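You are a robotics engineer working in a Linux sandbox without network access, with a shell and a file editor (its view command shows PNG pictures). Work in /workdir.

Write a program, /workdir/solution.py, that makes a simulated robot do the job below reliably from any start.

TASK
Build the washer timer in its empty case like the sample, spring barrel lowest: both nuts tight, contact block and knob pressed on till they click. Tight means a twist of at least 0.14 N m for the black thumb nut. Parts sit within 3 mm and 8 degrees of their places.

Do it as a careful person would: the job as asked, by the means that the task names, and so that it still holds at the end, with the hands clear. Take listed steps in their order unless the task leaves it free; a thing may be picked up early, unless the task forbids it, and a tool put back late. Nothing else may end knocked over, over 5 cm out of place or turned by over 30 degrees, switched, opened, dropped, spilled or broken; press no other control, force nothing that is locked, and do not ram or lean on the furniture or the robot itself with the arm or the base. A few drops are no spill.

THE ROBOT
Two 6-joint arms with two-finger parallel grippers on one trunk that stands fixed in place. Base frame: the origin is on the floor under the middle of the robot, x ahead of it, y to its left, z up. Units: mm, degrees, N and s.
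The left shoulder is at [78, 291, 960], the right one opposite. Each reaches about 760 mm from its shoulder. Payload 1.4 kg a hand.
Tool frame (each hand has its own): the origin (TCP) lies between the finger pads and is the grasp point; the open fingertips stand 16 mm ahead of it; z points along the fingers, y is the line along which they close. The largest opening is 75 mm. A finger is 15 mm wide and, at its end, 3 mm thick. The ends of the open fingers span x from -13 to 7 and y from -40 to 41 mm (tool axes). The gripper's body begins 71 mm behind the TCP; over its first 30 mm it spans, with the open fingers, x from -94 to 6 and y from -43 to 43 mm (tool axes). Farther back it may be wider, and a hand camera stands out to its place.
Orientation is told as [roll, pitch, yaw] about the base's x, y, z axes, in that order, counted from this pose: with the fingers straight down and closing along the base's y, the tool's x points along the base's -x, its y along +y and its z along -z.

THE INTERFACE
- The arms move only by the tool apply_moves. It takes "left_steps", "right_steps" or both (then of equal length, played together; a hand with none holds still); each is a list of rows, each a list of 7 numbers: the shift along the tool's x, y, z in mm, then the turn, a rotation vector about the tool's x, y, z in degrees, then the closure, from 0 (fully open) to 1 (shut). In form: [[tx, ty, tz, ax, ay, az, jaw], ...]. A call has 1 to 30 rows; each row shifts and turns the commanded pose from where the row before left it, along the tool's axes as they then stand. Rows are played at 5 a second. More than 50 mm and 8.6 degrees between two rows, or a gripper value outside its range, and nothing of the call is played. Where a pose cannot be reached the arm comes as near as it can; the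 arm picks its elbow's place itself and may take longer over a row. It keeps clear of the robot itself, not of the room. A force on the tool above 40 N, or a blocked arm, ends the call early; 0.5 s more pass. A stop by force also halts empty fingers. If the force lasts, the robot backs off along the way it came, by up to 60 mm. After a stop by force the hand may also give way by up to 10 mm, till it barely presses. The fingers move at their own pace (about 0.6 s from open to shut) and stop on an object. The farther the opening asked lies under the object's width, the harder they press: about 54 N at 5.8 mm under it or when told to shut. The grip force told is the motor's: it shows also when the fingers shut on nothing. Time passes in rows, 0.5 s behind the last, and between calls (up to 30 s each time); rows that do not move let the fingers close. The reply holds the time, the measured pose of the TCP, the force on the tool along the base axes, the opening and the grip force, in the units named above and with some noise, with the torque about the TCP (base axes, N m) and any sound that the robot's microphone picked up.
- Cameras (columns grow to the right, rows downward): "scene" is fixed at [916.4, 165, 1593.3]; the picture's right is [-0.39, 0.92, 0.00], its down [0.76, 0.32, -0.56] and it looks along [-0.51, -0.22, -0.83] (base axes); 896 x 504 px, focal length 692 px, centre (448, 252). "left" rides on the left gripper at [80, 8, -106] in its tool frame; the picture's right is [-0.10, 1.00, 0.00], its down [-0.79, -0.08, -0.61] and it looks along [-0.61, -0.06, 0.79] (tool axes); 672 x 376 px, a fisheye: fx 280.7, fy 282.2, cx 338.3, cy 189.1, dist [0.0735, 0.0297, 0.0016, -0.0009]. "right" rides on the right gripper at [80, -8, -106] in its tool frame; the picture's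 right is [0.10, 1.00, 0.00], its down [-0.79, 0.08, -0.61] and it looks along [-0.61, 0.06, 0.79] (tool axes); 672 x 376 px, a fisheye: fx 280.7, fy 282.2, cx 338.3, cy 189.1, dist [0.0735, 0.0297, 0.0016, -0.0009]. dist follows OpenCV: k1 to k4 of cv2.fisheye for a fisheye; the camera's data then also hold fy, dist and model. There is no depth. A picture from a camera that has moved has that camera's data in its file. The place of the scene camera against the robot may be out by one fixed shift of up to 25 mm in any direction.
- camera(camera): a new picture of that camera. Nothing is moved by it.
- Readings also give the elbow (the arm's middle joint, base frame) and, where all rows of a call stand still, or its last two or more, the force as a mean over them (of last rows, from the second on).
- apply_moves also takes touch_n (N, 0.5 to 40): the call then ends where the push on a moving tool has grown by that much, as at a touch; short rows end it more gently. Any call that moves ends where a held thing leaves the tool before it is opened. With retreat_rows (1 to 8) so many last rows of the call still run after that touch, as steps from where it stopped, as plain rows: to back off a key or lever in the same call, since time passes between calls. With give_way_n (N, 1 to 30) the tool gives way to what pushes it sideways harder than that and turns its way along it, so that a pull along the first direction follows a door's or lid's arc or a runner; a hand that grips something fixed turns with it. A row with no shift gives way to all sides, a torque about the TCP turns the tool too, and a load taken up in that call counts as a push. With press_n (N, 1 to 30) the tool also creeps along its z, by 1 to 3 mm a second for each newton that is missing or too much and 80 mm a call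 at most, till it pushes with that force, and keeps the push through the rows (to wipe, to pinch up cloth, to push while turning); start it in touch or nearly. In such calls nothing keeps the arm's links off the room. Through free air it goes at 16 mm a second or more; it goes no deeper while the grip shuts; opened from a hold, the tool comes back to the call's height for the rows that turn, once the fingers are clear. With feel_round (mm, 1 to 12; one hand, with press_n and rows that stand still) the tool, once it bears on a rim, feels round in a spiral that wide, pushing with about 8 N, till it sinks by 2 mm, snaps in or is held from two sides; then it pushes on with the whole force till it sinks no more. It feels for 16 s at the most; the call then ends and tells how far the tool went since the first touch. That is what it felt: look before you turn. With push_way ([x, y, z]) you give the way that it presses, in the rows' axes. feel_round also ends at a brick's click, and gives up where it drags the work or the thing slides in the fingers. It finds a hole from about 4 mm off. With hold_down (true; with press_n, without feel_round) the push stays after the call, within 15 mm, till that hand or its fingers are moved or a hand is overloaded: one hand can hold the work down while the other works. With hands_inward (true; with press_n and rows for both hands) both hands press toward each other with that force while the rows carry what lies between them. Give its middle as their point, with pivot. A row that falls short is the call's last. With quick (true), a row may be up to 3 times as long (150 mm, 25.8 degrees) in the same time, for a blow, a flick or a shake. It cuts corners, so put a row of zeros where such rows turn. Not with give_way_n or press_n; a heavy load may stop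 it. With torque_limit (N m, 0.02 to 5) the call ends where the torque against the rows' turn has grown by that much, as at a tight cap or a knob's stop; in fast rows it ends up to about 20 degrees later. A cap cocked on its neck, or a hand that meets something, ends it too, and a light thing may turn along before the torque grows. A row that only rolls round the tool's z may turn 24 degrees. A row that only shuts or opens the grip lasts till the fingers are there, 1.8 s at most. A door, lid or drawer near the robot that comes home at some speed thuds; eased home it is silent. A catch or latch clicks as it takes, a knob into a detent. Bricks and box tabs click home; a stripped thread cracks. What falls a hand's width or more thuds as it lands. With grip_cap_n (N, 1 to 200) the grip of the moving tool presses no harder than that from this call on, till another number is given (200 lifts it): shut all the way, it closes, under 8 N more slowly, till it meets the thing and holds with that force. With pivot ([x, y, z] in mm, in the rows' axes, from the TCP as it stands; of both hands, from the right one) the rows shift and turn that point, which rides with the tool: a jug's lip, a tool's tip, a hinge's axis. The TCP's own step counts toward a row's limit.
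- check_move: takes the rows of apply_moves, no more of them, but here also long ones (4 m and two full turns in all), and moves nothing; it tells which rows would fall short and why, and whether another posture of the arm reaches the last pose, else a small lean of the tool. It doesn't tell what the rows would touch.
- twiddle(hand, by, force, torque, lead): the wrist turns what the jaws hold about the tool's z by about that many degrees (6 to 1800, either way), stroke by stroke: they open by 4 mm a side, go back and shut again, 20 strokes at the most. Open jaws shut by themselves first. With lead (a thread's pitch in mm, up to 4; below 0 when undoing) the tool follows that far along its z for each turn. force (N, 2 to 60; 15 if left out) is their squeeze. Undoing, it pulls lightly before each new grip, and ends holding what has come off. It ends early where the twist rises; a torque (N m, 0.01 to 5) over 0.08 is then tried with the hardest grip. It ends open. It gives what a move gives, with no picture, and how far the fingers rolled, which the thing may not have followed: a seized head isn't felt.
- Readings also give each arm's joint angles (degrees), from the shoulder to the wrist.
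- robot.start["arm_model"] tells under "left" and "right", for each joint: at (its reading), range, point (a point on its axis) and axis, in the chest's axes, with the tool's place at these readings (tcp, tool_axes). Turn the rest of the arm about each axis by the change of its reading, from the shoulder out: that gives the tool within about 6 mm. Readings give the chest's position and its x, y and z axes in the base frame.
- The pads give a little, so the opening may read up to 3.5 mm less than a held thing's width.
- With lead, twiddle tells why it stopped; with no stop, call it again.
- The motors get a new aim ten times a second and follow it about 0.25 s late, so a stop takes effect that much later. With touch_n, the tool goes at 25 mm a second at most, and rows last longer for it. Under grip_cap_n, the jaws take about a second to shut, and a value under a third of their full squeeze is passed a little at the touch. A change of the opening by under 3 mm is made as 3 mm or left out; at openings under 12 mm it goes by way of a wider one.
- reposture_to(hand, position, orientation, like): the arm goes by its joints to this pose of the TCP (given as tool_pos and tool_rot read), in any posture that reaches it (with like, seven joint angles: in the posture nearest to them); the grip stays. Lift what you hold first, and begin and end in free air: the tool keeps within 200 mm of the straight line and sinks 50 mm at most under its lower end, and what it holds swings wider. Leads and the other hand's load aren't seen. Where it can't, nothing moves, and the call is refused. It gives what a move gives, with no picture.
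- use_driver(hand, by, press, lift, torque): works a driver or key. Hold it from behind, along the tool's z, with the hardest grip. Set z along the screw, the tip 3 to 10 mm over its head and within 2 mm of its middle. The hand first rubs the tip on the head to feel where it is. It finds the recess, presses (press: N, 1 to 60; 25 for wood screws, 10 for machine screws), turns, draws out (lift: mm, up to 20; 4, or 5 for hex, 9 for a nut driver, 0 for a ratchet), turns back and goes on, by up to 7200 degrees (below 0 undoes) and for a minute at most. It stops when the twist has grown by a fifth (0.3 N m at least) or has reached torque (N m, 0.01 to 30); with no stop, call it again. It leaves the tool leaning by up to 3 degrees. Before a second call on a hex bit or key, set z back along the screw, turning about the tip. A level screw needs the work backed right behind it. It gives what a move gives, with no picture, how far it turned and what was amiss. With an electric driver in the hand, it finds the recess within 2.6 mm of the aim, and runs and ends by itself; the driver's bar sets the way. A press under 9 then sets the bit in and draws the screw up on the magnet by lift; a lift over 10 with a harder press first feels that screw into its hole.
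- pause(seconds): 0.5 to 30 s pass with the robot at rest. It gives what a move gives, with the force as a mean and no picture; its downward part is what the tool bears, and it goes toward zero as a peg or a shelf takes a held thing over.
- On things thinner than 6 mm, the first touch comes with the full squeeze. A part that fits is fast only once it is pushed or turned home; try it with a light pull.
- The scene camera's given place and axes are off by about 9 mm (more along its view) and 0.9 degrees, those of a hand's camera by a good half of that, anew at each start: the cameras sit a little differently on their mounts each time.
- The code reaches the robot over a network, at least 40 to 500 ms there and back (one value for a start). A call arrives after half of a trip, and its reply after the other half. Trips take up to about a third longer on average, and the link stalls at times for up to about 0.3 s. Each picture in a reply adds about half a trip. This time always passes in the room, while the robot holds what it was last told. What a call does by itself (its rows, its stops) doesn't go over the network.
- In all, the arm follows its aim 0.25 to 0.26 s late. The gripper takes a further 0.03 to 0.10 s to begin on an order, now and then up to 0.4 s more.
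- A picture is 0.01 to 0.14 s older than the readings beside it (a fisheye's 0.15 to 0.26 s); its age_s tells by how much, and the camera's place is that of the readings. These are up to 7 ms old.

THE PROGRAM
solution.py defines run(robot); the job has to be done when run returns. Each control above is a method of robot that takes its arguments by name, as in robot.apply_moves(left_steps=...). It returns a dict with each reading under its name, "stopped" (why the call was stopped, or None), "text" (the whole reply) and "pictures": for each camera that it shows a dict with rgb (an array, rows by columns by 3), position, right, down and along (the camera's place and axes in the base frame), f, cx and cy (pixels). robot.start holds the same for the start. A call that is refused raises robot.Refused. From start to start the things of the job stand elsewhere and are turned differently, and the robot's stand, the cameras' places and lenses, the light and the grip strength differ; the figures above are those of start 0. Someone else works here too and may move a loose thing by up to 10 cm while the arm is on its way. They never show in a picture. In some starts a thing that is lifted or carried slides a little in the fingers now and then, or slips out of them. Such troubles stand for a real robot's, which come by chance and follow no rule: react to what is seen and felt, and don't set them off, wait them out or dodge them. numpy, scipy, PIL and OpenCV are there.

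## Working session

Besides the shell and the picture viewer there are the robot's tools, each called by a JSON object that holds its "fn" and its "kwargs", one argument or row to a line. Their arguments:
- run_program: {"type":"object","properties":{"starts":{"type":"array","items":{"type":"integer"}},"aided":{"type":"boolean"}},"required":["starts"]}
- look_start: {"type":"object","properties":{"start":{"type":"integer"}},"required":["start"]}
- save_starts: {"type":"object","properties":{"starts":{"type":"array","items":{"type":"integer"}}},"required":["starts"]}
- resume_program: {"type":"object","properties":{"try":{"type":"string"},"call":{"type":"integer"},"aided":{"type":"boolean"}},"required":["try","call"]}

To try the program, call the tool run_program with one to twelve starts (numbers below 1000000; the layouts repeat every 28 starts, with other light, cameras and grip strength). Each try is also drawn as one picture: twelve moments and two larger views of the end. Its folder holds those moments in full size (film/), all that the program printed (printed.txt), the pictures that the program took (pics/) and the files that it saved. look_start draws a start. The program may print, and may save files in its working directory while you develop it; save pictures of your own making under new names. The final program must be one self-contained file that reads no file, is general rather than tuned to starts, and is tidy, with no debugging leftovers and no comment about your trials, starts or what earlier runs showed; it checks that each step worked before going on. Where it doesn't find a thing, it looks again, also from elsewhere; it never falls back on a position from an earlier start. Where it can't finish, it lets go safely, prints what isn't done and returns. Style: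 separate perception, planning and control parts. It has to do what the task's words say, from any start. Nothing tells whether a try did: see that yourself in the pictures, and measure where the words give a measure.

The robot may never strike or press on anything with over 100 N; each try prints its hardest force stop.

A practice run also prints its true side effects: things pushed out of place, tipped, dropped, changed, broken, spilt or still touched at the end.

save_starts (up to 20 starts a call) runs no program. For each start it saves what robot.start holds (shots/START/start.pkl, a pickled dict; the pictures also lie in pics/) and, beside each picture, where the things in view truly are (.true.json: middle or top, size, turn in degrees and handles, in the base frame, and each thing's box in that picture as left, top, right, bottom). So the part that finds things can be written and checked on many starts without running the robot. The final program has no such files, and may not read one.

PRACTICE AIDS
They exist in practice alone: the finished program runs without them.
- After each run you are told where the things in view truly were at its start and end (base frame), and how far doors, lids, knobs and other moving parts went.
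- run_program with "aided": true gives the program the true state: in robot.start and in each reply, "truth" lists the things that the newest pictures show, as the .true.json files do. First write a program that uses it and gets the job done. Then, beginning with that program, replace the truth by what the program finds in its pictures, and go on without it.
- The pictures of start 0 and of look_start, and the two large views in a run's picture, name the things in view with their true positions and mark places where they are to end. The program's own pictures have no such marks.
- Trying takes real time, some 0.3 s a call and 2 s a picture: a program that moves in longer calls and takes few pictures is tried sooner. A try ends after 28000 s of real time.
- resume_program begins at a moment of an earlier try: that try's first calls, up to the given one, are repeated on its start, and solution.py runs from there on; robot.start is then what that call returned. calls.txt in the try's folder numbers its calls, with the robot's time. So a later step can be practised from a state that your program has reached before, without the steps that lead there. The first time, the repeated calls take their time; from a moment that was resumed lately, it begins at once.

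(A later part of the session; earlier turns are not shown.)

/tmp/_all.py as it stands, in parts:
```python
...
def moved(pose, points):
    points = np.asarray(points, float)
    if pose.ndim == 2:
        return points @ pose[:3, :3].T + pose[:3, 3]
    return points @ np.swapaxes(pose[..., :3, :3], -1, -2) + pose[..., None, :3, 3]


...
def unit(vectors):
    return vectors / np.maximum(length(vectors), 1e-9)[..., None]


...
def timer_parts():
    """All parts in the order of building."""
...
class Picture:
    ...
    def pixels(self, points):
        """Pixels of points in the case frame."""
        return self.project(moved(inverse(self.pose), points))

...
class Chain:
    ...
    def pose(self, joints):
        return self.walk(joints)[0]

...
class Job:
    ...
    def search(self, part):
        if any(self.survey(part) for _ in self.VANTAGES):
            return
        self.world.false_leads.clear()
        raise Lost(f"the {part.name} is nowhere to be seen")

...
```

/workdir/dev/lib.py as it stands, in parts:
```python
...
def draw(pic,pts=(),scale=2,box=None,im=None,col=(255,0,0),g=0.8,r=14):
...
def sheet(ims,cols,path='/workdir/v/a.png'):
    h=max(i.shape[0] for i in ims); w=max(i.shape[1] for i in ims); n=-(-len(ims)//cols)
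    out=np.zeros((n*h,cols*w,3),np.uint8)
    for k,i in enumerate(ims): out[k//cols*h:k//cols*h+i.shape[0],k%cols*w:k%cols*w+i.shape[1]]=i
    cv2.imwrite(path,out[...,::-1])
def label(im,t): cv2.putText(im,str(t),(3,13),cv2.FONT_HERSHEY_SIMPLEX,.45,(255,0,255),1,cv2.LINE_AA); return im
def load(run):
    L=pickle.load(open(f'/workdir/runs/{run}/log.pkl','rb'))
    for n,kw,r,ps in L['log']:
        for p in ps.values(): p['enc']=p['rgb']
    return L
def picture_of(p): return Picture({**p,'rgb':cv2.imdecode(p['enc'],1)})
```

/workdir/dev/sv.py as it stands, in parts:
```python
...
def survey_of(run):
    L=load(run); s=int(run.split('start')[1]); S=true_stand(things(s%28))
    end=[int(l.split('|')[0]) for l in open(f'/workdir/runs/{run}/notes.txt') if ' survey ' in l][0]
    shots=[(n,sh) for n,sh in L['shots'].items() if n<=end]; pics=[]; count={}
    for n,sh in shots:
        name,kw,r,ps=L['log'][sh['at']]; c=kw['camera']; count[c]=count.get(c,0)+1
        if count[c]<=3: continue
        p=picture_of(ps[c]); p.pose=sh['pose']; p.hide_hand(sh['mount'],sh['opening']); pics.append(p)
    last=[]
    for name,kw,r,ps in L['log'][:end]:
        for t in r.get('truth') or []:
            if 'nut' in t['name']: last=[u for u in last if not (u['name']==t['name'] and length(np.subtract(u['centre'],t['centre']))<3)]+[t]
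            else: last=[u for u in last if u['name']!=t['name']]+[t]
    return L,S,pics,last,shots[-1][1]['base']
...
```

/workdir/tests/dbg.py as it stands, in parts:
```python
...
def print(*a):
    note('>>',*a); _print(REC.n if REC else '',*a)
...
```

```bash
cd /workdir && cat src/25_finding.py; cat dev/show.py; ls runs | tail -30
```

```text
# ======================================================================================
# Perception: finding the case and the loose parts
# ======================================================================================

BENCH_HEIGHT = 738.0


def hue(image):
    """Red over green and green over blue, as logarithms."""
    return -np.diff(np.log(image + 0.03), axis=-1)


def tint(image, middle, width):
    """How near each pixel comes to a hue."""
    return np.exp(-0.5 * np.sum(((hue(image) - middle) / width) ** 2, -1), dtype=np.float32) * (image.max(-1) > 0.12)


def woodiness(image):
    return tint(image, (0.3, 0.38), (0.13, 0.17))


def ground_grid(low, high, pitch, height=0.0):
    x, y = (np.arange(a, b, pitch) for a, b in zip(low, high))
    return np.stack(np.meshgrid(x, y, [height], indexing="ij"), -1)[:, :, 0]


def find_case(picture):
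    """The robot's base in the case frame, roughly, from the wooden bases on the green mat."""
    picture.pose = picture.told
    grid = ground_grid((-100, -900), (1100, 900), 4, BENCH_HEIGHT + 10)
    pixels = picture.pixels(grid)
    looks = np.dstack([woodiness(picture.image), tint(picture.image, (-0.14, 0.2), (0.1, 0.15))])
    looks = sample(cv2.GaussianBlur(looks, (0, 0), 1), pixels) * picture.shows(pixels)[..., None]
    window = ground_grid((-320, -320), (321, 321), 4, 100)
    _, stuff, _ = cast([(CASE, HERE), (BENCH, HERE)], 1e5 * UP, unit(window - 1e5 * UP).reshape(-1, 3))
    stuff = stuff.reshape(window.shape[:2])
    templates = [cv2.GaussianBlur(np.select([stuff == STUFFS.index(s) for s in ("wood", "mat", "tray")], weights,
                                            0).astype(np.float32), (0, 0), 1)
                 for weights in ((5, -0.3, -1), (0, 0.3, -0.5))]
    found = []
    for yaw in np.arange(0.0, 360, 3):
        spin = cv2.getRotationMatrix2D((80, 80), yaw, 1)
        score = sum(cv2.filter2D(looks[..., k], -1, cv2.warpAffine(template, spin, template.shape))
                    for k, template in enumerate(templates))
        found.append((score.max(), yaw, *grid.reshape(-1, 3)[score.argmax()]))
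    _, yaw, x, y, _ = max(found)
    return inverse(upright((x, y, BENCH_HEIGHT), yaw))


def search_camera(picture, doubt, others=()):
    """Fits the pose of a picture within a wide doubt, beginning with the outlines of the wooden bases."""
    guess = picture.pose
    outline = outline_of(picture, (CASE, BENCH), HERE, width=0.5)
    wooden = outline.stuff == STUFFS.index("wood")
    k = np.flatnonzero(wooden[:, 0] != wooden[:, 1])[::4]
    if len(k) < 10:
        return Fit(guess)
    inward = outline.normals[k] * np.where(wooden[k, 1:], 1, -1)
    wood, root = woodiness(picture.image), np.linalg.cholesky(doubt)
    random = np.random.default_rng(0)

    def ranked(middle, share, blur, count):
        soft = cv2.GaussianBlur(wood, (0, 0), blur)
        steps = np.vstack([middle, middle + share * random.normal(size=(count, 6)) @ root.T])
        pixels = picture.project(moved(inverse(guess @ nudge(steps)), outline.points[k]))
        rise = sample(soft, pixels + 2 * inward) - sample(soft, pixels - (2 + blur) * inward)
        return steps[np.argsort(-(rise * picture.shows(pixels)).sum(1))]

    fits = []
    for step in ranked(np.zeros(6), 1.3, 4, 8000)[:4]:
        for share, blur in ((0.4, 3), (0.2, 2), (0.1, 1.5)):
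            step = ranked(step, share, blur, 1000)[0]
        picture.pose = guess @ nudge(step)
        fits.append(fit_camera(picture, doubt / 4, others, (6, 4, 3, 2, 1.5)))
    picture.pose = guess
    return max(fits, key=lambda fit: fit.support)


# The ranges of red over green, of green over blue and of the brightness of lit faces.
SHADES = {
    "grey": [(-0.05, 0.11), (-0.05, 0.21), (0.25, 1)], "white": [(-0.03, 0.14), (0, 0.28), (0.48, 1)],
    "yellow": [(0, 0.28), (0.45, 1.5), (0.5, 1)], "blue": [(-0.6, -0.07), (-0.55, -0.17), (0.35, 1)],
    "brass": [(0, 0.37), (0.1, 1.3), (0.35, 1)], "red": [(0.45, 1.2), (0, 0.3), (0.43, 1)],
    "brown": [(0.22, 0.55), (0.12, 0.47), (0.25, 0.8)], "black": [(-0.03, 0.14), (-0.02, 0.25), (0.1, 0.52)],
    "cream": [(-0.02, 0.12), (0, 0.27), (0.53, 1)], "clear": [(-0.1, 0.15), (-0.1, 0.24), (0.3, 1)],
    "bore": [(-1, 1), (-1, 1), (0, 1)],
}


def shade_match(image, stuff):
    """How well the colour of each pixel goes with a stuff."""
    low, high = np.array(SHADES[stuff]).T
    shade = np.concatenate([hue(image), image.max(-1, keepdims=True)], -1)
    off = (shade - np.clip(shade, low, high)) / (0.04, 0.06, 0.07)
    return np.exp(-0.5 * np.sum(off ** 2, -1), dtype=np.float32)


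def edge_field(image):
    """The direction of the edge at each pixel as a doubled angle, with a length near one at clear edges."""
    along_x, along_y = np.gradient(cv2.GaussianBlur(np.log(image + 0.15), (0, 0), 1), axis=(0, 1))
    doubled = np.sum((along_x + 1j * along_y) ** 2, -1)
    doubled /= np.abs(doubled) + 0.04 ** 2
    return np.dstack([doubled.real, doubled.imag]).astype(np.float32)


def face_template(solid, stance):
    """The height of a solid's largest level face, and from above: its edge field and the stuffs on it."""
    half = int(solid.radius) + 4
    window = ground_grid((-half, -half), (half + 0.5, half + 0.5), 1.0)
    eye = moved(stance, solid.middle) * (1, 1, 0) + 1e5 * UP
    reach, stuff, _ = cast([(solid, stance)], eye, unit(window - 1e5 * UP).reshape(-1, 3))
    heights, stuff = (1e5 - reach).reshape(window.shape[:2]), stuff.reshape(window.shape[:2])
    height = np.median(heights[stuff > 0])
    stuff = np.where(heights > height + 1, solid.stuff[0], stuff)
    field = edge_field(np.where(stuff[..., None] > 0, PALETTE[stuff], 2.0))
    return height, field / np.sum(field ** 2), stuff


def bore_match(picture, solid, pose):
    """A factor that is the lower the less dark the holes of a solid look."""
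    bores = solid.cylinders[solid.stuff[len(solid.boxes):] == STUFFS.index("bore")]
    if not len(bores):
        return 0.9
    x, y, radius, _, top = bores.T[..., None]
    cos, sin = ALL_ROUND[:, :2, 0].T

    def brightness(off):
        points = np.stack([x + off * cos, y + off * sin, top + 0 * cos], -1)
        return sample(picture.image, picture.pixels(moved(pose, points))).mean(-1)

    darkest = brightness(radius * (np.arange(len(cos)) % 5) / 4).min(1)
    face = np.median(brightness(radius + 2.3), 1)
    return 0.5 + 0.5 * np.clip(3 * (1 - darkest / np.maximum(face, 0.01)), 0, 1).mean()


def right_way_round(picture, part, pose):
    """The pose, turned end for end if it is the top plate's and the shaft hole shows on the other side."""
    def spot(plate):
        strip = ground_grid((-3.5, SHAFT[1] - 14), (3.6, SHAFT[1] + 14.1), 0.5, 4.0)
        pixels = picture.pixels(strip @ plate[:3, :3].T + plate[:3, 3])
        strip = cv2.GaussianBlur(np.log(np.clip(sample(picture.image, pixels), 0, 1) + 0.05), (0, 0), 2.5)[3:-3]
        before, middle, after = strip[:, :-28], strip[:, 14:-14], strip[:, 28:]
        contrast = np.sqrt(max(np.sum((middle - before) * (middle - after), -1).max(), 0))
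        return contrast if picture.shows(pixels).all() else np.nan

    if part.kind == "plate" and spot(turned(pose, 180)) > 1.5 * spot(pose) + 0.1:
        return turned(pose, 180)
    return pose


def outline_match(picture, part, pose, others):
    """The share of a part's outline that a picture shows at about a pose."""
    doubt = along_own_axes(pose, spread((2, 2, 1), (0.5, 0.5, 0.01 if part.round else 3)))
    return fit_part(picture, part, pose, doubt, others, (3, 2, 1.5)).support


def sight_part(picture, part, stances, area, others, count=8):
    """The likeliest (score, pose) of a part within an area; it rests in one of the stances among the others."""
    height = face_template(part.solid, stances[0])[0]
    margin = int(part.solid.radius) + 4
    grid = ground_grid(area[0] - margin, area[1] + margin, 1.0, height)
    sight = grid[::2, ::2] - picture.pose[:3, 3]
    free = cast(others, picture.pose[:3, 3], unit(sight).reshape(-1, 3))[0].reshape(sight.shape[:2]) > length(sight) - 1
    pixels = picture.pixels(grid)
    shown = picture.shows(pixels, 2) & free.repeat(2, 0).repeat(2, 1)[:len(grid), :grid.shape[1]]
    image = np.clip(sample(picture.image, pixels), 0, 1)
    field = edge_field(image) * shown[..., None]
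    matches = {stuff: shade_match(image, STUFFS[stuff]) * shown for stuff in set(part.solid.stuff)}
    best, stance_at = np.zeros(shown.shape), np.zeros(shown.shape, int)
    for k, stance in enumerate(stances):
        _, edges, stuffs = face_template(part.solid, stance)
        outline = sum(cv2.filter2D(field[..., c], -1, edges[..., c]) for c in range(2))
        colour = sum(cv2.filter2D(match, -1, (stuffs == stuff) / np.sum(stuffs > 0))
                     for stuff, match in matches.items())
        score = np.maximum(outline, 0) * colour
        stance_at[score > best], best = k, np.maximum(best, score)
    best[:margin] = best[-margin:] = best[:, :margin] = best[:, -margin:] = 0
    peaks = best * (best == cv2.dilate(best, np.ones((11, 11))))
    found = []
    for at in zip(*np.unravel_index(np.argsort(-peaks, None)[:count], peaks.shape)):
        stance = stances[stance_at[at]]
        pose = shifted(stance, (grid[at] - moved(stance, part.solid.middle)) * (1, 1, 0))
        pose = right_way_round(picture, part, pose)
        score = peaks[at] * bore_match(picture, part.solid, pose)
        found.append((score * outline_match(picture, part, pose, others) if score > 0.08 else 0, pose))
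    return sorted(found, key=lambda sighting: -sighting[0])


def share_seen(picture, part, pose, others):
    """How much of a part at a pose a picture would show."""
    points = moved(pose, part.corners)
    sight = points - picture.pose[:3, 3]
    free = cast(others, picture.pose[:3, 3], unit(sight))[0] > length(sight) - 8
    return np.mean(free & picture.shows(picture.pixels(points)))


def clarity(picture, part, pose, others):
    """The weight of a picture as a witness for a part at a pose."""
    sight = picture.pose[:3, 3] - pose[:3, 3]
    return share_seen(picture, part, pose, others) ** 3 * (unit(sight)[2] * picture.focal[0] / length(sight)) ** 2


def sight_part_in_all(pictures, part, stances, area, others):
    """(score, pose) of a part's likeliest places, each rated by all pictures that show that place."""
    sightings = [sight_part(picture, part, stances, area, others) for picture in pictures]
    rated = []
    for own, found in enumerate(sightings):
        for score, pose in found:
            middle = moved(pose, part.solid.middle)
            votes = np.array([max(vote * (length(moved(other, part.solid.middle) - middle) < 9) for vote, other in seen)
                              for seen in sightings])
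            if score > 0 and score == votes[own]:
                weights = np.array([clarity(picture, part, pose, others) for picture in pictures])
                if (votes * weights).argmax() == own:
                    rated.append((votes @ weights / (weights.sum() + 0.05), pose))
    return rated


WORKPLACE = np.array([(-200.0, -300.0), (130.0, 470.0)])
IN_CASE = np.array([(-40.0, -60.0), (40.0, 60.0)])
LEAST_SCORE, SURE_SCORE = 0.15, 0.35


def around(point, reach):
    return np.array([point[:2] - reach, point[:2] + reach])


def turned(pose, yaws):
    """The pose, turned about the vertical through its origin."""
    return frame(about_z(yaws) @ pose[:3, :3], pose[:3, 3])


def lies_askew(part, pose):
    """Tells whether a part leans on the edge of the mat."""
    corners, middle = moved(pose, part.corners), moved(pose, part.solid.middle)
    return pose[2, 3] < 7 and ground_at(corners).max() > ground_at(0.8 * middle + 0.2 * corners).min()


def hiding_places(part, anywhere):
    """The stances and areas in which a loose part is looked for."""
    if part.kind == "plate":
        on_trestle = turned(upright(PLATE_AT), np.r_[-6:7:3, 174:187:3]), around(np.array(PLATE_AT), 30)
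        return [on_trestle] + [(turned(raised(HERE, z), np.r_[0:360:3]), WORKPLACE) for z in (0, 10) if anywhere]
    stances = [HERE[None]] if part.round else [ALL_ROUND @ LYING, ALL_ROUND][:1 + anywhere]
    return [(s, WORKPLACE) for s in stances] + [(raised(s, FLOOR), IN_CASE) for s in stances if anywhere]


class World:
    """What is known about the parts."""

    def __init__(self):
        self.parts = timer_parts()
        self.base = None        # the robot's
        self.false_leads = []

    def loose_bodies(self, without=None):
        """Everything but the housings and the mat."""
        parts = [(p.solid, p.pose) for p in self.parts if p is not without and p.pose is not None]
        return [*FURNITURE, (TRUNK, self.base), *parts]

    def bodies(self, without=None):
        return HOUSINGS + self.loose_bodies(without)

    def bodies_before(self, part):
        """All but the part, as it will be when the parts before it are built in."""
        turn_of = self.parts.index(part)
        waiting = [(p.solid, p.pose) for p in self.parts[turn_of + 1:] if p.pose is not None]
        return HOUSINGS + FURNITURE + [(p.solid, p.seat) for p in self.parts[:turn_of]] + waiting

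    def missing(self):
        return [part for part in self.parts if part.pose is None]

    @staticmethod
    def settled(part, pose):
        """The pose in which a part that is left at about this pose comes to rest."""
        stance = LYING if part.kind == "block" and lean_of(pose) > 45 else HERE
        pose = pose @ inverse(stance)
        x, y, z = pose[:3, 3]
        ledges = (height for height in (PLATE_AT[2], FLOOR) if abs(z - height) < 3)
        return upright((x, y, ground_at(pose[:3, 3]) if z < 7 else next(ledges, z)), yaw_of(pose)) @ stance

    def survey(self, pictures, wanted):
        """Looks for all loose parts afresh, and for the wanted one also in odd places.

        Parts that the pictures do not show keep their places.
        """
        before = {part: part.pose for part in self.parts if not part.mounted}
        for part in before:
            part.pose = None
        self._assign(pictures, list(before), anywhere=False)
        for part in self.missing():
            part.pose = before[part]
        if wanted.pose is None:
            self._assign(pictures, [wanted], anywhere=True)

    def _assign(self, pictures, parts, anywhere):
        """Gives the parts the best sightings that no other part has a better claim to."""
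        sightings = [(score, pose, part) for part in parts for stances, area in hiding_places(part, anywhere)
                     for score, pose in sight_part_in_all(pictures, part, stances, area, self.bodies())]
        for score, pose, part in sorted(sightings, key=lambda sighting: -sighting[0]):
            middle = moved(pose, part.solid.middle)
            claimed = any(length(moved(other.pose, other.solid.middle) - middle) < 19
                          for other in self.parts if other.pose is not None)
            refuted = score < SURE_SCORE and any(name == part.name and length(place - middle) < 12
                                                 for name, place in self.false_leads)
            unlikely = part.kind == "plate" and length(pose[:2, 3] - PLATE_AT[:2]) > 45
            if score > LEAST_SCORE * (1 + unlikely / 2) and part.pose is None and not claimed and not refuted:
                part.pose = self.settled(part, pose)
                part.score = score  #DBG


"""python3 show.py run n1 n2 ... [--part k] [--half 70] [--scale 4]: overlay of the models on the logged pictures"""
exec(open('/workdir/dev/lib.py').read())
import argparse
ap=argparse.ArgumentParser(); ap.add_argument('run'); ap.add_argument('n',type=int,nargs='+'); ap.add_argument('--part',type=int,default=None)
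ap.add_argument('--half',type=int,default=70); ap.add_argument('--scale',type=float,default=3); ap.add_argument('--cols',type=int,default=3); ap.add_argument('--full',action='store_true'); ap.add_argument('--plain',action='store_true')
a=ap.parse_args()
run=glob.glob(f'/workdir/runs/{a.run}*')[0].split('/')[-1]
L=load(run); P=timer_parts(); ims=[]
for n in a.n:
    s=L['shots'][n]; name,kw,r,ps=L['log'][s['at']]
    pic=picture_of(list(ps.values())[0]); pic.pose=s['pose']
    tool=pic.pose@inverse(s['mount'])
    poses=list(s['parts'])
    if s['index'] is not None: poses[s['index']]=tool@s['held']
    k=a.part if a.part is not None else s['index']
    bodies=FURNITURE+[(p.solid,q) for p,q in zip(P,poses) if q is not None]
    c=pic.pixels(moved(poses[k],P[k].solid.middle)) if k is not None else pic.pixels(moved(tool,FINGERTIP))
    box=None if a.full else (c[0]-a.half,c[1]-a.half,c[0]+a.half,c[1]+a.half)
    pic.hide_hand(s['mount'],s['opening'])
    im=draw(pic,[],a.scale,box)
    if not a.plain:
        o=outline_of(pic,(CASE,BENCH),HERE,bodies); im=draw(pic,pic.pixels(o.points),a.scale,box,im,(0,255,255))
        for p,q in zip(P,poses):
            if q is not None:
                o=outline_of(pic,[p.solid],q,HOUSINGS+bodies,tops_only=True)
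                if len(o.points): im=draw(pic,pic.pixels(moved(q,o.points)),a.scale,box,im,(255,0,0))
    ims.append(label(im,n))
sheet(ims,a.cols)
025_start46
025_start47
025_start48
025_start49
025_start50
025_start51
026_start56
026_start57
026_start58
026_start59
026_start60
026_start61
026_start62
026_start63
026_start64
026_start65
026_start66
026_start67
027_start68
027_start69
027_start70
027_start71
027_start73
027_start77
027_start80
027_start81
027_start82
027_start83
027_start89
027_start91
```

```bash
cd /workdir/dev && grep -n "knob" ../runs/027_start89/notes.txt | head -20; awk -F'|' '$1>=720 && $1<=790' ../runs/027_start89/notes.txt | cut -c1-170 | head -80; python3 show.py 027_start89 729 731 772 774 --part 10 --half 80 --scale 3 --cols 2
```

```text
17:34|76 survey sprin[-75.0 387.0 -3.0]0.76 white[15.0 347.0 -3.0]0.57 yello[-88.0 114.0 0.0]0.71 blue [-106.0 13.0 0.0]0.77 brass[-4.0 191.0 0.0]0.80 switc[-41.0 -97.0 0.0]0.62 conta[-143.0 173.0 6.0]0.44 top p[-107.0 -194.0 10.0]0.28 thumb[-70.0 206.0 0.0]0.61 thumb[-122.0 247.0 0.0]0.50 knob[-73.0 336.0 -3.0]0.75
38:66|172 survey sprin[-26.0 233.0 0.0]0.74 white[14.0 347.0 -3.0]0.48 yello[-88.0 114.0 0.0]0.76 blue [-105.0 13.0 0.0]0.77 brass[-4.0 191.0 0.0]0.81 switc[-41.0 -98.0 0.0]0.61 conta[-141.0 174.0 6.0]0.46 top p[-108.0 -194.0 10.0]0.30 thumb[-71.0 206.0 0.0]0.53 thumb[-122.0 246.0 0.0]0.42 knob[-74.0 334.0 -3.0]0.81
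216:229|499 survey top p[-107.0 -194.0 10.0]0.27 thumb[-122.0 246.0 0.0]0.59 thumb[-70.0 205.0 0.0]0.53 knob[-73.0 335.0 -3.0]0.65
275:299|637 survey top p[-11.0 124.0 0.0]0.40 thumb[-70.0 206.0 0.0]0.54 thumb[-123.0 246.0 0.0]0.52 knob[-73.0 335.0 -3.0]0.74
463:725|1431 checkpoint knob
464:725|1431 == knob left 7 [-73.0 335.0 -3.0] 30/-100 [0.0 22.0 58.8] 30/-40 12.0
475:734|1445 >> the knob has shifted
476:735|1447 == knob left 7 [-72.5 331.8 -2.9] 30/-100 [0.0 22.0 58.8] 30/-40 12.0
484:741|1454 >> the knob has shifted
485:742|1456 == knob left 7 [-71.8 331.7 -2.9] 30/-100 [0.0 22.0 58.8] 30/-40 12.0
491:746|1461 >> the knob has shifted
492:747|1463 == knob left 7 [-72.5 331.6 -2.9] 30/-100 [0.0 22.0 58.8] 30/-40 12.0
500:753|1470 >> the knob has shifted
501:754|1472 == knob left 7 [-72.0 331.8 -2.9] 30/-100 [0.0 22.0 58.8] 30/-40 12.0
509:760|1480 >> the knob has shifted
510:761|1482 == knob left 7 [-72.2 331.8 -2.9] 30/-100 [0.0 22.0 58.8] 30/-40 12.0
593:842|1607 >> the knob does not go on
598:849|1621 == knob left 7 [-70.7 332.4 -3.0] 30/0 [0.0 22.0 58.8] 30/-90 12.0
720|1423   stroke [-0.8 -1.7 -3.5] 18.7 [1.6 0.1 -2.6] at -128 M [0.14, 0.01, 0.37] 55.0
723|1428      cam surprised 0.72/777 s99
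724|1428      cam 0.72/717 s8 [0.1 0.4 -0.2]
724|1428   check 0.94/69 height 0.1 lean 0 0.9 0.9 0.2 0.2 0.2
725|1431 checkpoint knob
725|1431 == knob left 7 [-73.0 335.0 -3.0] 30/-100 [0.0 22.0 58.8] 30/-40 12.0
727|1437      cam 0.65/149 s0 [-0.1 0.1 -0.1]
727|1437    sight 0.43 [1.0 -1.0 0.0]
727|1437    fit 0.66/94 sink 0.4 [-0.5 -2.2 0.1] [-72.5 331.8 -2.9] lean 0
729|1440      cam 0.54/115 s2 [0.5 0.2 -0.3]
729|1440    fit 0.27/96 sink 0.4 [-1.0 -0.6 -0.1] [-72.8 331.3 -3.0] lean 0
731|1442      cam 0.57/83 s1 [0.2 0.1 -0.2]
731|1442    fit 0.28/86 sink 0.4 [0.1 -5.7 -0.7] [-73.0 325.1 -3.0] lean 0
731|1442   at grip: ahead 8.8 aside -0.3 deep 2.2 open 64
734|1445      cam 0.53/122 s2 [-0.2 -0.2 0.1]
734|1445    fit 0.20/106 sink 0.4 [2.0 2.1 -0.2] [-71.6 326.9 -3.0] lean 0
734|1445 >> the knob has shifted
735|1447 == knob left 7 [-72.5 331.8 -2.9] 30/-100 [0.0 22.0 58.8] 30/-40 12.0
737|1450      cam 0.58/144 s3 [-0.5 0.2 -0.5]
737|1450    sight 0.36 [1.0 2.0 0.0]
737|1450    fit 0.62/93 sink 0.4 [-0.4 -2.2 -0.0] [-71.8 331.7 -2.9] lean 0
739|1452      cam 0.60/116 s1 [-0.1 -0.2 0.5]
739|1452    fit 0.27/91 sink 0.4 [0.1 -4.3 -1.2] [-71.8 326.7 -3.0] lean 0
741|1454      cam 0.60/97 s0 [-0.0 -0.0 0.1]
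741|1454    fit 0.23/84 sink 0.3 [-1.3 -1.2 -0.7] [-72.9 325.4 -3.0] lean 0
741|1454 >> the knob has shifted
742|1456 == knob left 7 [-71.8 331.7 -2.9] 30/-100 [0.0 22.0 58.8] 30/-40 12.0
744|1459      cam 0.63/213 s4 [0.4 0.6 -0.7]
744|1459    sight 0.53 [0.0 2.0 0.0]
744|1459    fit 0.74/98 sink 0.5 [-0.7 -2.0 0.0] [-72.5 331.6 -2.9] lean 0
746|1461      cam 0.58/117 s1 [0.2 0.1 0.1]
746|1461    fit 0.22/91 sink 0.4 [-0.7 -5.4 -0.7] [-73.2 326.0 -3.0] lean 0
746|1461 >> the knob has shifted
747|1463 == knob left 7 [-72.5 331.6 -2.9] 30/-100 [0.0 22.0 58.8] 30/-40 12.0
749|1466      cam 0.59/146 s2 [-0.5 0.0 -0.2]
749|1466    sight 0.36 [1.0 2.0 0.0]
749|1466    fit 0.60/95 sink 0.4 [-0.6 -1.9 -0.0] [-72.0 331.8 -2.9] lean 0
751|1468      cam 0.56/115 s2 [0.4 0.1 0.2]
751|1468    fit 0.31/98 sink 0.4 [-0.8 0.3 -0.5] [-72.4 331.6 -3.0] lean 0
753|1470      cam 0.54/93 s2 [0.1 -0.0 0.3]
753|1470    fit 0.23/87 sink 0.4 [-0.1 -5.3 -0.8] [-72.9 325.7 -3.0] lean 0
753|1470 >> the knob has shifted
754|1472 == knob left 7 [-72.0 331.8 -2.9] 30/-100 [0.0 22.0 58.8] 30/-40 12.0
756|1475      cam 0.63/199 s2 [-0.5 0.2 -0.4]
756|1475    sight 0.54 [0.0 2.0 0.0]
756|1475    fit 0.73/101 sink 0.4 [-0.2 -2.0 0.0] [-72.2 331.8 -2.9] lean 0
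758|1477      cam 0.57/111 s1 [0.2 0.1 -0.1]
758|1477    fit 0.26/87 sink 0.4 [-0.4 -5.0 -0.6] [-72.4 326.1 -3.0] lean 0
760|1480      cam 0.56/97 s1 [-0.0 -0.1 0.3]
760|1480    fit 0.19/88 sink 0.3 [3.5 1.3 -0.9] [-69.1 327.0 -3.0] lean 0
760|1480 >> the knob has shifted
761|1482 == knob left 7 [-72.2 331.8 -2.9] 30/-100 [0.0 22.0 58.8] 30/-40 12.0
763|1484      cam 0.65/159 s1 [0.1 0.3 -0.3]
763|1484    sight 0.46 [0.0 2.0 0.0]
763|1484    fit 0.66/99 sink 0.4 [-0.3 -2.1 -0.0] [-72.6 331.7 -2.9] lean 0
765|1486      cam 0.61/110 s1 [0.4 0.1 0.1]
765|1486    fit 0.30/90 sink 0.4 [0.6 -4.1 -0.8] [-72.4 326.6 -3.0] lean 0
767|1489      cam 0.45/96 s1 [-0.1 -0.0 -0.2]
767|1489    fit 0.31/89 sink 0.3 [0.4 -0.7 -0.8] [-72.3 325.2 -3.0] lean 0
767|1489   at grip: ahead 1.6 aside 0.5 deep 0.2 open 64
769|1493   shut 30.6 54.7
772|1500      cam 0.81/812 s2 [-0.1 0.6 -0.2]
772|1500      steady 0.23 slid 0.39
772|1500    held 0.39/90 [-0.2 -0.2 -2.4 -0.0 3.2 -0.0]
774|1502      cam 0.76/864 s14 [0.1 -1.3 1.2]
774|1502      steady 0.34 slid 0.35
774|1502    held 0.34/88 [0.1 -0.1 0.1 0.0 0.1 -0.0]
774|1502   hover [-1.1 2.3 4.5 0.1 0.5 0.0]
776|1506   peck [0.6 -1.7 -0.2 -1.1 0.1 2.5] [0.2 0.7 0.0]
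779|1510      cam 0.76/869 s13 [-0.1 0.5 -0.4]
779|1510      steady 0.37 slid 0.36
779|1510    held 0.37/89 [-0.0 -0.0 -0.0 0.0 0.1 -0.0]
779|1510   hover [-2.0 -0.9 3.1 -0.4 0.5 -0.3]
781|1514   peck [-0.4 0.1 -0.9 1.2 -0.4 -3.2] [0.3 0.5 0.0]
784|1518      cam 0.76/869 s20 [0.0 0.7 -0.5]
784|1518      steady 0.36 slid 0.36
784|1518    held 0.36/89 [0.0 0.0 0.0 0.0 0.0 0.0]
784|1518   hover [-2.4 2.7 4.1 -0.1 0.4 0.7]
786|1522   peck [-1.4 0.6 -1.2 -1.2 0.6 3.0] [0.1 0.5 0.0]
789|1525      cam 0.74/866 s3 [-0.2 -0.1 0.1]
```

View /workdir/v/a.png

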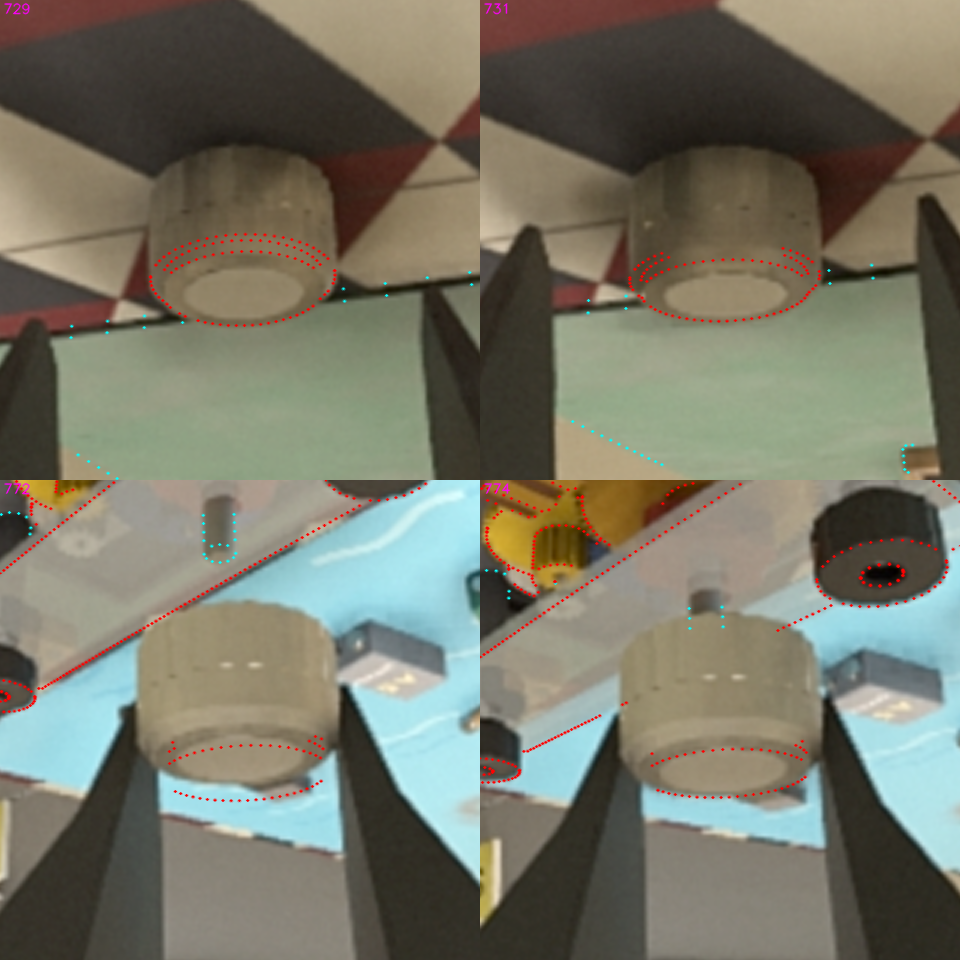

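```bash
cd /workdir/dev && cat lib.py; cat tr.py; python3 - <<'E'
import json,glob
f=sorted(glob.glob('/workdir/shots/0/**/*.true.json',recursive=True))[0]
d=json.load(open(f))
for t in (d if isinstance(d,list) else d['things']):
    if 'knob' in t['name'] or 'cam' in t['name'] or 'nut' in t['name']: print(t)
E
```

```text
"""dev: load the source parts as one namespace"""
import glob,sys,pickle,json,os,time
_src=''.join(open(f).read() for f in sorted(glob.glob('/workdir/src/[0-9]*.py')))+'\ndef note(*a): print(*a)\n'
open('/tmp/_all.py','w').write(_src)
exec(compile(_src,'/tmp/_all.py','exec'))
np.set_printoptions(suppress=True,precision=2,linewidth=200)
def start_of(s): return pickle.load(open(f'/workdir/shots/{s}/start.pkl','rb'))
def rpy2R(r): return Rotation.from_euler('xyz',r,degrees=True).as_matrix()@FINGERS_DOWN
def read_pose(r,h): return frame(rpy2R(r[h+'_tool_rot']),r[h+'_tool_pos'])
def draw(pic,pts=(),scale=2,box=None,im=None,col=(255,0,0),g=0.8,r=14):
    H,W=pic.image.shape[:2]; box=np.array(box if box is not None else (0,0,W,H)).astype(int)
    if im is None:
        M=np.array([[scale,0,(0.5-box[0])*scale-.5],[0,scale,(0.5-box[1])*scale-.5]],float)
        im=cv2.warpAffine((255*pic.image**g).astype(np.uint8),M,(int((box[2]-box[0])*scale),int((box[3]-box[1])*scale)),flags=cv2.INTER_CUBIC)
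    for u in pts:
        q=(u-box[:2]+.5)*scale-.5
        if np.abs(q).max()<5000: cv2.circle(im,(int(round(q[0]*16)),int(round(q[1]*16))),r,col,-1,cv2.LINE_AA,4)
    return im
def sheet(ims,cols,path='/workdir/v/a.png'):
    h=max(i.shape[0] for i in ims); w=max(i.shape[1] for i in ims); n=-(-len(ims)//cols)
    out=np.zeros((n*h,cols*w,3),np.uint8)
    for k,i in enumerate(ims): out[k//cols*h:k//cols*h+i.shape[0],k%cols*w:k%cols*w+i.shape[1]]=i
    cv2.imwrite(path,out[...,::-1])
def label(im,t): cv2.putText(im,str(t),(3,13),cv2.FONT_HERSHEY_SIMPLEX,.45,(255,0,255),1,cv2.LINE_AA); return im
def load(run):
    L=pickle.load(open(f'/workdir/runs/{run}/log.pkl','rb'))
    for n,kw,r,ps in L['log']:
        for p in ps.values(): p['enc']=p['rgb']
    return L
def picture_of(p): return Picture({**p,'rgb':cv2.imdecode(p['enc'],1)})
"""python3 tr.py run name n0 n1: truth of a part in the case frame at the picture calls"""
exec(open('/workdir/dev/lib.py').read()); exec(open('/workdir/tests/rec.py').read())
def case_truth(L,s):
    t={}
    for c in ['scene','left','right']:
        for th in json.load(open(f'/workdir/shots/{s%28}/pics/000_{c}.true.json'))['things']: t[(th['name'],tuple(th['centre']))]=th
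    return true_stand(list(t.values()))
if __name__=='__main__':
    run=glob.glob(f'/workdir/runs/{sys.argv[1]}*')[0].split('/')[-1]; L=load(run); S=case_truth(L,int(run.split('start')[1]))
    for n,s in L['shots'].items():
        if int(sys.argv[3])<=n<=int(sys.argv[4]):
            r=L['log'][s['at']][2]; tool=s['pose']@inverse(s['mount']); o=''
            if s['index'] is not None: q=tool@s['held']; o=f"believed {moved(q,timer_parts()[s['index']].solid.middle).round(1)} lean {lean_of(q):.0f}"
            print(n,[(moved(S,t['centre']).round(1).tolist(),t.get('tilt'),t['yaw']) for t in r.get('truth',[]) if sys.argv[2] in t['name']],o)
{'name': 'switch cam', 'centre': [378.0, 5.0, 742.0], 'size': [25.0, 25.0, 8.0], 'yaw': 67.0, 'tilt': 0, 'foot_top_z': [738.0, 746.0], 'box': [236, 125, 255, 144]}
{'name': 'black thumb nut', 'centre': [506.0, -123.0, 744.0], 'size': [20.0, 20.0, 12.0], 'yaw': 152.0, 'tilt': 0, 'foot_top_z': [738.0, 750.0], 'box': [196, 202, 209, 214]}
{'name': 'black thumb nut', 'centre': [622.0, -145.0, 744.0], 'size': [20.0, 20.0, 12.0], 'yaw': 106.0, 'tilt': 0, 'foot_top_z': [738.0, 750.0]}
{'name': 'timer knob', 'centre': [459.0, 77.0, 747.0], 'size': [32.0, 32.0, 19.0], 'yaw': -59.0, 'tilt': 0, 'foot_top_z': [738.0, 757.0], 'box': [295, 165, 317, 189]}
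```

```bash
cd /workdir/dev && cat ../tests/dbg.py; cat ../src/10_geometry.py
```

```text
# ---- dev only
import pickle, time, os, traceback
np.set_printoptions(suppress=True,precision=1,linewidth=220,formatter={'float':lambda x:f'{x:.1f}'})
class Rec:
    def __init__(s,robot,start=None):
        s.robot=robot; s.start=start or robot.start; s.Refused=robot.Refused; s.log=[]; s.t=0; s.n=0; s.pics=0
    def __getattr__(s,name):
        f=getattr(s.robot,name)
        def call(**kw):
            r=f(**kw); s.n+=1; s.pics+=name=='camera'
            s.log.append((name,kw,{k:v for k,v in r.items() if k!='pictures'},{c:{k:(v if k!='rgb' else cv2.imencode('.png',v)[1]) for k,v in p.items()} for c,p in (r.get('pictures') or {}).items()}))
            s.t=r.get('time_s',s.t)
            e=extra(r) if name!='camera' else []
            if e: note('  !!',*e)
            return r
        return call
    def save(s): pickle.dump(dict(start=s.start,log=s.log,shots=SHOTS),open('log.pkl','wb'))
def extra(r):
    return [l for l in r['text'].split('\n') if l and not l.startswith(('left_','right_','time','chest','right joints','left joints','truth','stops so far'))]
def desc(T): return f'{np.degrees(np.arcsin(-T[2,0])):.0f}/{wrapped(np.degrees(np.arctan2(T[1,1],T[0,1]))-90):.0f}'
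REC=None; SHOTS={}
NOTES=open('notes.txt','a')
_print=print
def note(*a): _print(f'{REC.n}|{REC.t:.0f}' if REC else '',*a,flush=True,file=NOTES)
def print(*a):
    note('>>',*a); _print(REC.n if REC else '',*a)
def dump_state(obj,path):
    class P(pickle.Pickler):
        def persistent_id(s,o):
            if o is REC: return ('robot',)
            if isinstance(o,type) and globals().get(o.__name__) is o: return ('cls',o.__name__)
    with open(path,'wb') as f: P(f).dump(obj)
def load_state(path):
    class U(pickle.Unpickler):
        def persistent_load(s,k): return REC if k[0]=='robot' else globals()[k[1]]
    return U(open(path,'rb')).load()
def checkpoint(job,name):
    dump_state((job,REC.n),f'state_{REC.n}.pkl'); note('checkpoint',name)
_look=Hand.look
def _loc(self,wide=False):
    f=picture=_look(self,wide)
    SHOTS[REC.n]=dict(pose=picture.pose,mount=self.arm.mount,opening=picture.opening,parts=[p.pose for p in self.world.parts],held=self.held if self.part else None,index=self.world.parts.index(self.part) if self.part else None,at=len(REC.log)-1,base=self.world.base)
    return f
Hand.look=_loc
_run=run
def run(robot):
    global REC
    REC=Rec(robot)
    try:
        if RESUME:
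            job,REC.n=load_state(RESUME); fresh=timer_parts()
            for p,q in zip(job.world.parts,fresh): q.pose,q.done,q.mounted,q.score=p.pose,p.done,p.mounted,0
            job.world.parts=fresh
            global Job
            keep=Job; Job=lambda r: job
        _run(REC)
    except Exception: traceback.print_exc(file=__import__('sys').stdout)
    finally: note('END pics',REC.pics); REC.save()
"""Builds the washer timer in its empty case.

Lengths are in mm, angles in degrees. Poses are 4x4 matrices in the case frame: its origin lies on
the mat under the middle of the empty case, x points away from the contact block's side, y from the
sample to the empty case, z up.
"""
import re
from dataclasses import dataclass, field

import cv2
import numpy as np
from scipy.spatial.transform import Rotation


# ======================================================================================
# Geometry
# ======================================================================================

UP = np.array([0.0, 0.0, 1.0])


def turn(vector):
    """Rotation matrices of rotation vectors."""
    vector = np.asarray(vector, float)
    flat = Rotation.from_rotvec(np.radians(vector.reshape(-1, 3))).as_matrix()
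    return flat.reshape(vector.shape[:-1] + (3, 3))


def rotvec(axes):
    """Rotation vectors of rotation matrices."""
    flat = Rotation.from_matrix(axes.reshape(-1, 3, 3)).as_rotvec(degrees=True)
    return flat.reshape(axes.shape[:-1])


def frame(axes=np.eye(3), origin=(0, 0, 0)):
    origin = np.asarray(origin, float)
    pose = np.zeros(np.broadcast_shapes(axes.shape[:-2], origin.shape[:-1]) + (4, 4))
    pose[..., :3, :3] = axes
    pose[..., :3, 3] = origin
    pose[..., 3, 3] = 1
    return pose


def inverse(pose):
    back = np.swapaxes(pose[..., :3, :3], -1, -2)
    return frame(back, -(back @ pose[..., :3, 3:])[..., 0])


def moved(pose, points):
    points = np.asarray(points, float)
    if pose.ndim == 2:
        return points @ pose[:3, :3].T + pose[:3, 3]
    return points @ np.swapaxes(pose[..., :3, :3], -1, -2) + pose[..., None, :3, 3]


def nudge(step):
    """The pose of a shift and a rotation vector."""
    step = np.asarray(step, float)
    return frame(turn(step[..., 3:]), step[..., :3])


def step_of(pose):
    """The shift and the rotation vector of a pose."""
    return np.concatenate([pose[..., :3, 3], rotvec(pose[..., :3, :3])], -1)


def shifted(pose, shift):
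    return frame(pose[..., :3, :3], pose[..., :3, 3] + shift)


def raised(pose, height):
    return shifted(pose, UP * height)


def about_z(angle):
    return turn(np.asarray(angle, float)[..., None] * UP)


def upright(origin, yaw=0.0):
    return frame(about_z(yaw), origin)


def yaw_of(pose):
    return np.degrees(np.arctan2(pose[..., 1, 0], pose[..., 0, 0]))


def lean_of(pose):
    return np.degrees(np.arccos(np.clip(pose[..., 2, 2], -1, 1)))


def wrapped(angle):
    return (angle + 180) % 360 - 180


def length(vectors):
    return np.linalg.norm(vectors, axis=-1)


def unit(vectors):
    return vectors / np.maximum(length(vectors), 1e-9)[..., None]


def between(start, end, share):
    """Poses on the straight way from start to end."""
    share = np.asarray(share, float)[..., None]
    axes = turn(share * rotvec(end[:3, :3] @ start[:3, :3].T)) @ start[:3, :3]
    return frame(axes, start[:3, 3] + share * (end[:3, 3] - start[:3, 3]))


FINGERS_DOWN = np.diag([-1.0, 1.0, -1.0])


def tool_axes(tilt, heading):
    """Fingers that close level and lean by tilt towards the heading; the camera is behind them."""
    return about_z(heading) @ turn(np.asarray(tilt, float)[..., None] * (0, -1, 0)) @ FINGERS_DOWN


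def level_axes(tool):
    """The level way in which a tool's camera looks, the way across it, and up."""
    across = unit(tool[:3, 1] * (1, 1, 0))
    return np.array([np.cross(across, UP), across, UP]).T


class Solid:
    """A rigid thing made of boxes (x0, x1, y0, y1, z0, z1, stuff) and of cylinders along z
    (x, y, radius, z0, z1, stuff)."""

    def __init__(self, boxes=(), cylinders=(), spacing=3.0):
        self.boxes = np.array([b[:6] for b in boxes], float).reshape(-1, 3, 2)
        self.cylinders = np.array([c[:5] for c in cylinders], float).reshape(-1, 5)
        self.stuff = np.array([STUFFS.index(p[-1]) for p in (*boxes, *cylinders)])
        self._lay_edges(spacing)
        self.middle = (self.points.min(0) + self.points.max(0)) / 2
        self.radius = length(self.points - self.middle).max() + 1

    def _lay_edges(self, spacing):
        def spread(count):
            count = max(2, int(count))
            return (np.arange(count) + 0.5) / count

        points, tangents, flanks = [], [], []
        for box in self.boxes:
            for axis in range(3):
                span = box[axis, 1] - box[axis, 0]
                along = box[axis, 0] + span * spread(span / spacing / (1 if span < 200 else 3))
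                first, second = (a for a in range(3) if a != axis)
                for a in box[first]:
                    for b in box[second]:
                        edge = np.zeros((len(along), 3))
                        edge[:, axis], edge[:, first], edge[:, second] = along, a, b
                        points.append(edge)
                        tangents.append(np.tile(np.eye(3)[axis], (len(along), 1)))
        for x, y, radius, low, high in self.cylinders:
            angle = 2 * np.pi * spread(max(12, 2 * np.pi * radius / spacing))
            cos, sin = np.cos(angle), np.sin(angle)
            for z in (low, high):
                points.append(np.c_[x + radius * cos, y + radius * sin, z + 0 * cos])
                tangents.append(np.c_[-sin, cos, 0 * cos])
            for share in spread(1.5 * (high - low) / spacing):
                flanks += [(x, y, radius, low + share * (high - low), side) for side in (-1, 1)]
        self.points, self.tangents = np.vstack(points), np.vstack(tangents)
        self.flanks = np.array(flanks).reshape(-1, 5)

    def hulls(self):
        """The corner points of each box and cylinder."""
        ring = np.exp(1j * np.linspace(0, 2 * np.pi, 16, endpoint=False))
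        hulls = [np.stack(np.meshgrid(*box), -1).reshape(-1, 3) for box in self.boxes]
        for x, y, radius, *ends in self.cylinders:
            hulls.append(np.array([(x + p.real, y + p.imag, z) for p in radius * ring for z in ends]))
        return hulls

    def edges(self, eye):
        """Points and tangents of all edges, with the cylinders' outlines as seen from the eye."""
        x, y, radius, z, side = self.flanks.T
        away = np.hypot(eye[0] - x, eye[1] - y)
        angle = np.arctan2(eye[1] - y, eye[0] - x) + side * np.arccos(np.minimum(radius / away, 1))
        outline = np.c_[x + radius * np.cos(angle), y + radius * np.sin(angle), z]
        return np.vstack([self.points, outline]), np.vstack([self.tangents, np.tile(UP, (len(x), 1))])

    def cast(self, eye, rays):
        """For each ray: the range of its first hit, the stuff there and the axis of the face."""
        reach = np.full(len(rays), np.inf)
        stuff = np.zeros(len(rays), int)
        face = np.full(len(rays), 2)
        slope = 1 / np.where(np.abs(rays) < 1e-9, 1e-9, rays)
        for box, kind in zip(self.boxes, self.stuff):
            a, b = (box[:, 0] - eye) * slope, (box[:, 1] - eye) * slope
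            enter = np.minimum(a, b)
            near = enter.max(1)
            hit = (near < np.maximum(a, b).min(1)) & (near > 0) & (near < reach)
            reach[hit], stuff[hit], face[hit] = near[hit], kind, enter[hit].argmax(1)
        flat = np.maximum(rays[:, 0] ** 2 + rays[:, 1] ** 2, 1e-12)
        for (x, y, radius, low, high), kind in zip(self.cylinders, self.stuff[len(self.boxes):]):
            off = eye[:2] - (x, y)
            mid = -(rays[:, :2] @ off) / flat
            square = mid * mid - (off @ off - radius * radius) / flat
            k = np.flatnonzero(square > 0)
            half = np.sqrt(square[k])
            a, b = (low - eye[2]) * slope[k, 2], (high - eye[2]) * slope[k, 2]
            cap = np.minimum(a, b)
            near = np.maximum(mid[k] - half, cap)
            hit = (near < np.minimum(mid[k] + half, np.maximum(a, b))) & (near > 0) & (near < reach[k])
            k = k[hit]
            reach[k], stuff[k], face[k] = near[hit], kind, np.where(near[hit] == cap[hit], 2, 0)
        return reach, stuff, face


def cast(bodies, eye, rays):
    """For each ray: the range of its first hit on (solid, pose) pairs, the stuff there, and if it faces up."""
    reach = np.full(len(rays), np.inf)
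    stuff = np.zeros(len(rays), int)
    top = np.ones(len(rays), bool)
    for solid, pose in bodies:
        to_middle = moved(pose, solid.middle) - eye
        k = np.flatnonzero(to_middle @ to_middle - (rays @ to_middle) ** 2 < solid.radius ** 2)
        if len(k):
            found = solid.cast(moved(inverse(pose), eye), rays[k] @ pose[:3, :3])
            nearer = found[0] < reach[k]
            k = k[nearer]
            reach[k], stuff[k], face = (column[nearer] for column in found)
            top[k] = np.abs(pose[2, face]) > 0.7
    return reach, stuff, top
```

```bash
cd /workdir/dev && cat > kn.py <<'E'
exec(open('/workdir/dev/lib.py').read())
import re
P=timer_parts(); ims=[]
for run in sorted(glob.glob('/workdir/runs/027_*'))+sorted(glob.glob('/workdir/runs/026_*')):
    run=run.split('/')[-1]; T=open(f'/workdir/runs/{run}/notes.txt').read()
    if 'checkpoint knob' not in T: continue
    T=T[T.index('checkpoint knob'):]
    m=re.search(r'^(\d+)\|\d+\s+fit ([\d.]+)/.*\n\d+\|\d+\s+at grip',T,re.M)
    if not m: continue
    L=load(run); n=int(m.group(1)); s=L['shots'][n]; name,kw,r,ps=L['log'][s['at']]
    pic=picture_of(list(ps.values())[0]); pic.pose=s['pose']; q=s['parts'][10]
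    c=pic.pixels(moved(q,P[10].solid.middle)); h=45
    im=draw(pic,[],3.5,(c[0]-h,c[1]-h,c[0]+h,c[1]+h),g=1.0)
    e=pic.pose[:3,3]-q[:3,3]
    ims.append(label(im,f'{run[-2:]} {n} s{m.group(2)} el{np.degrees(np.arcsin(unit(e)[2])):.0f}'))
sheet(ims[:16],4)
E
python3 kn.py
```

```text
(no output)
```

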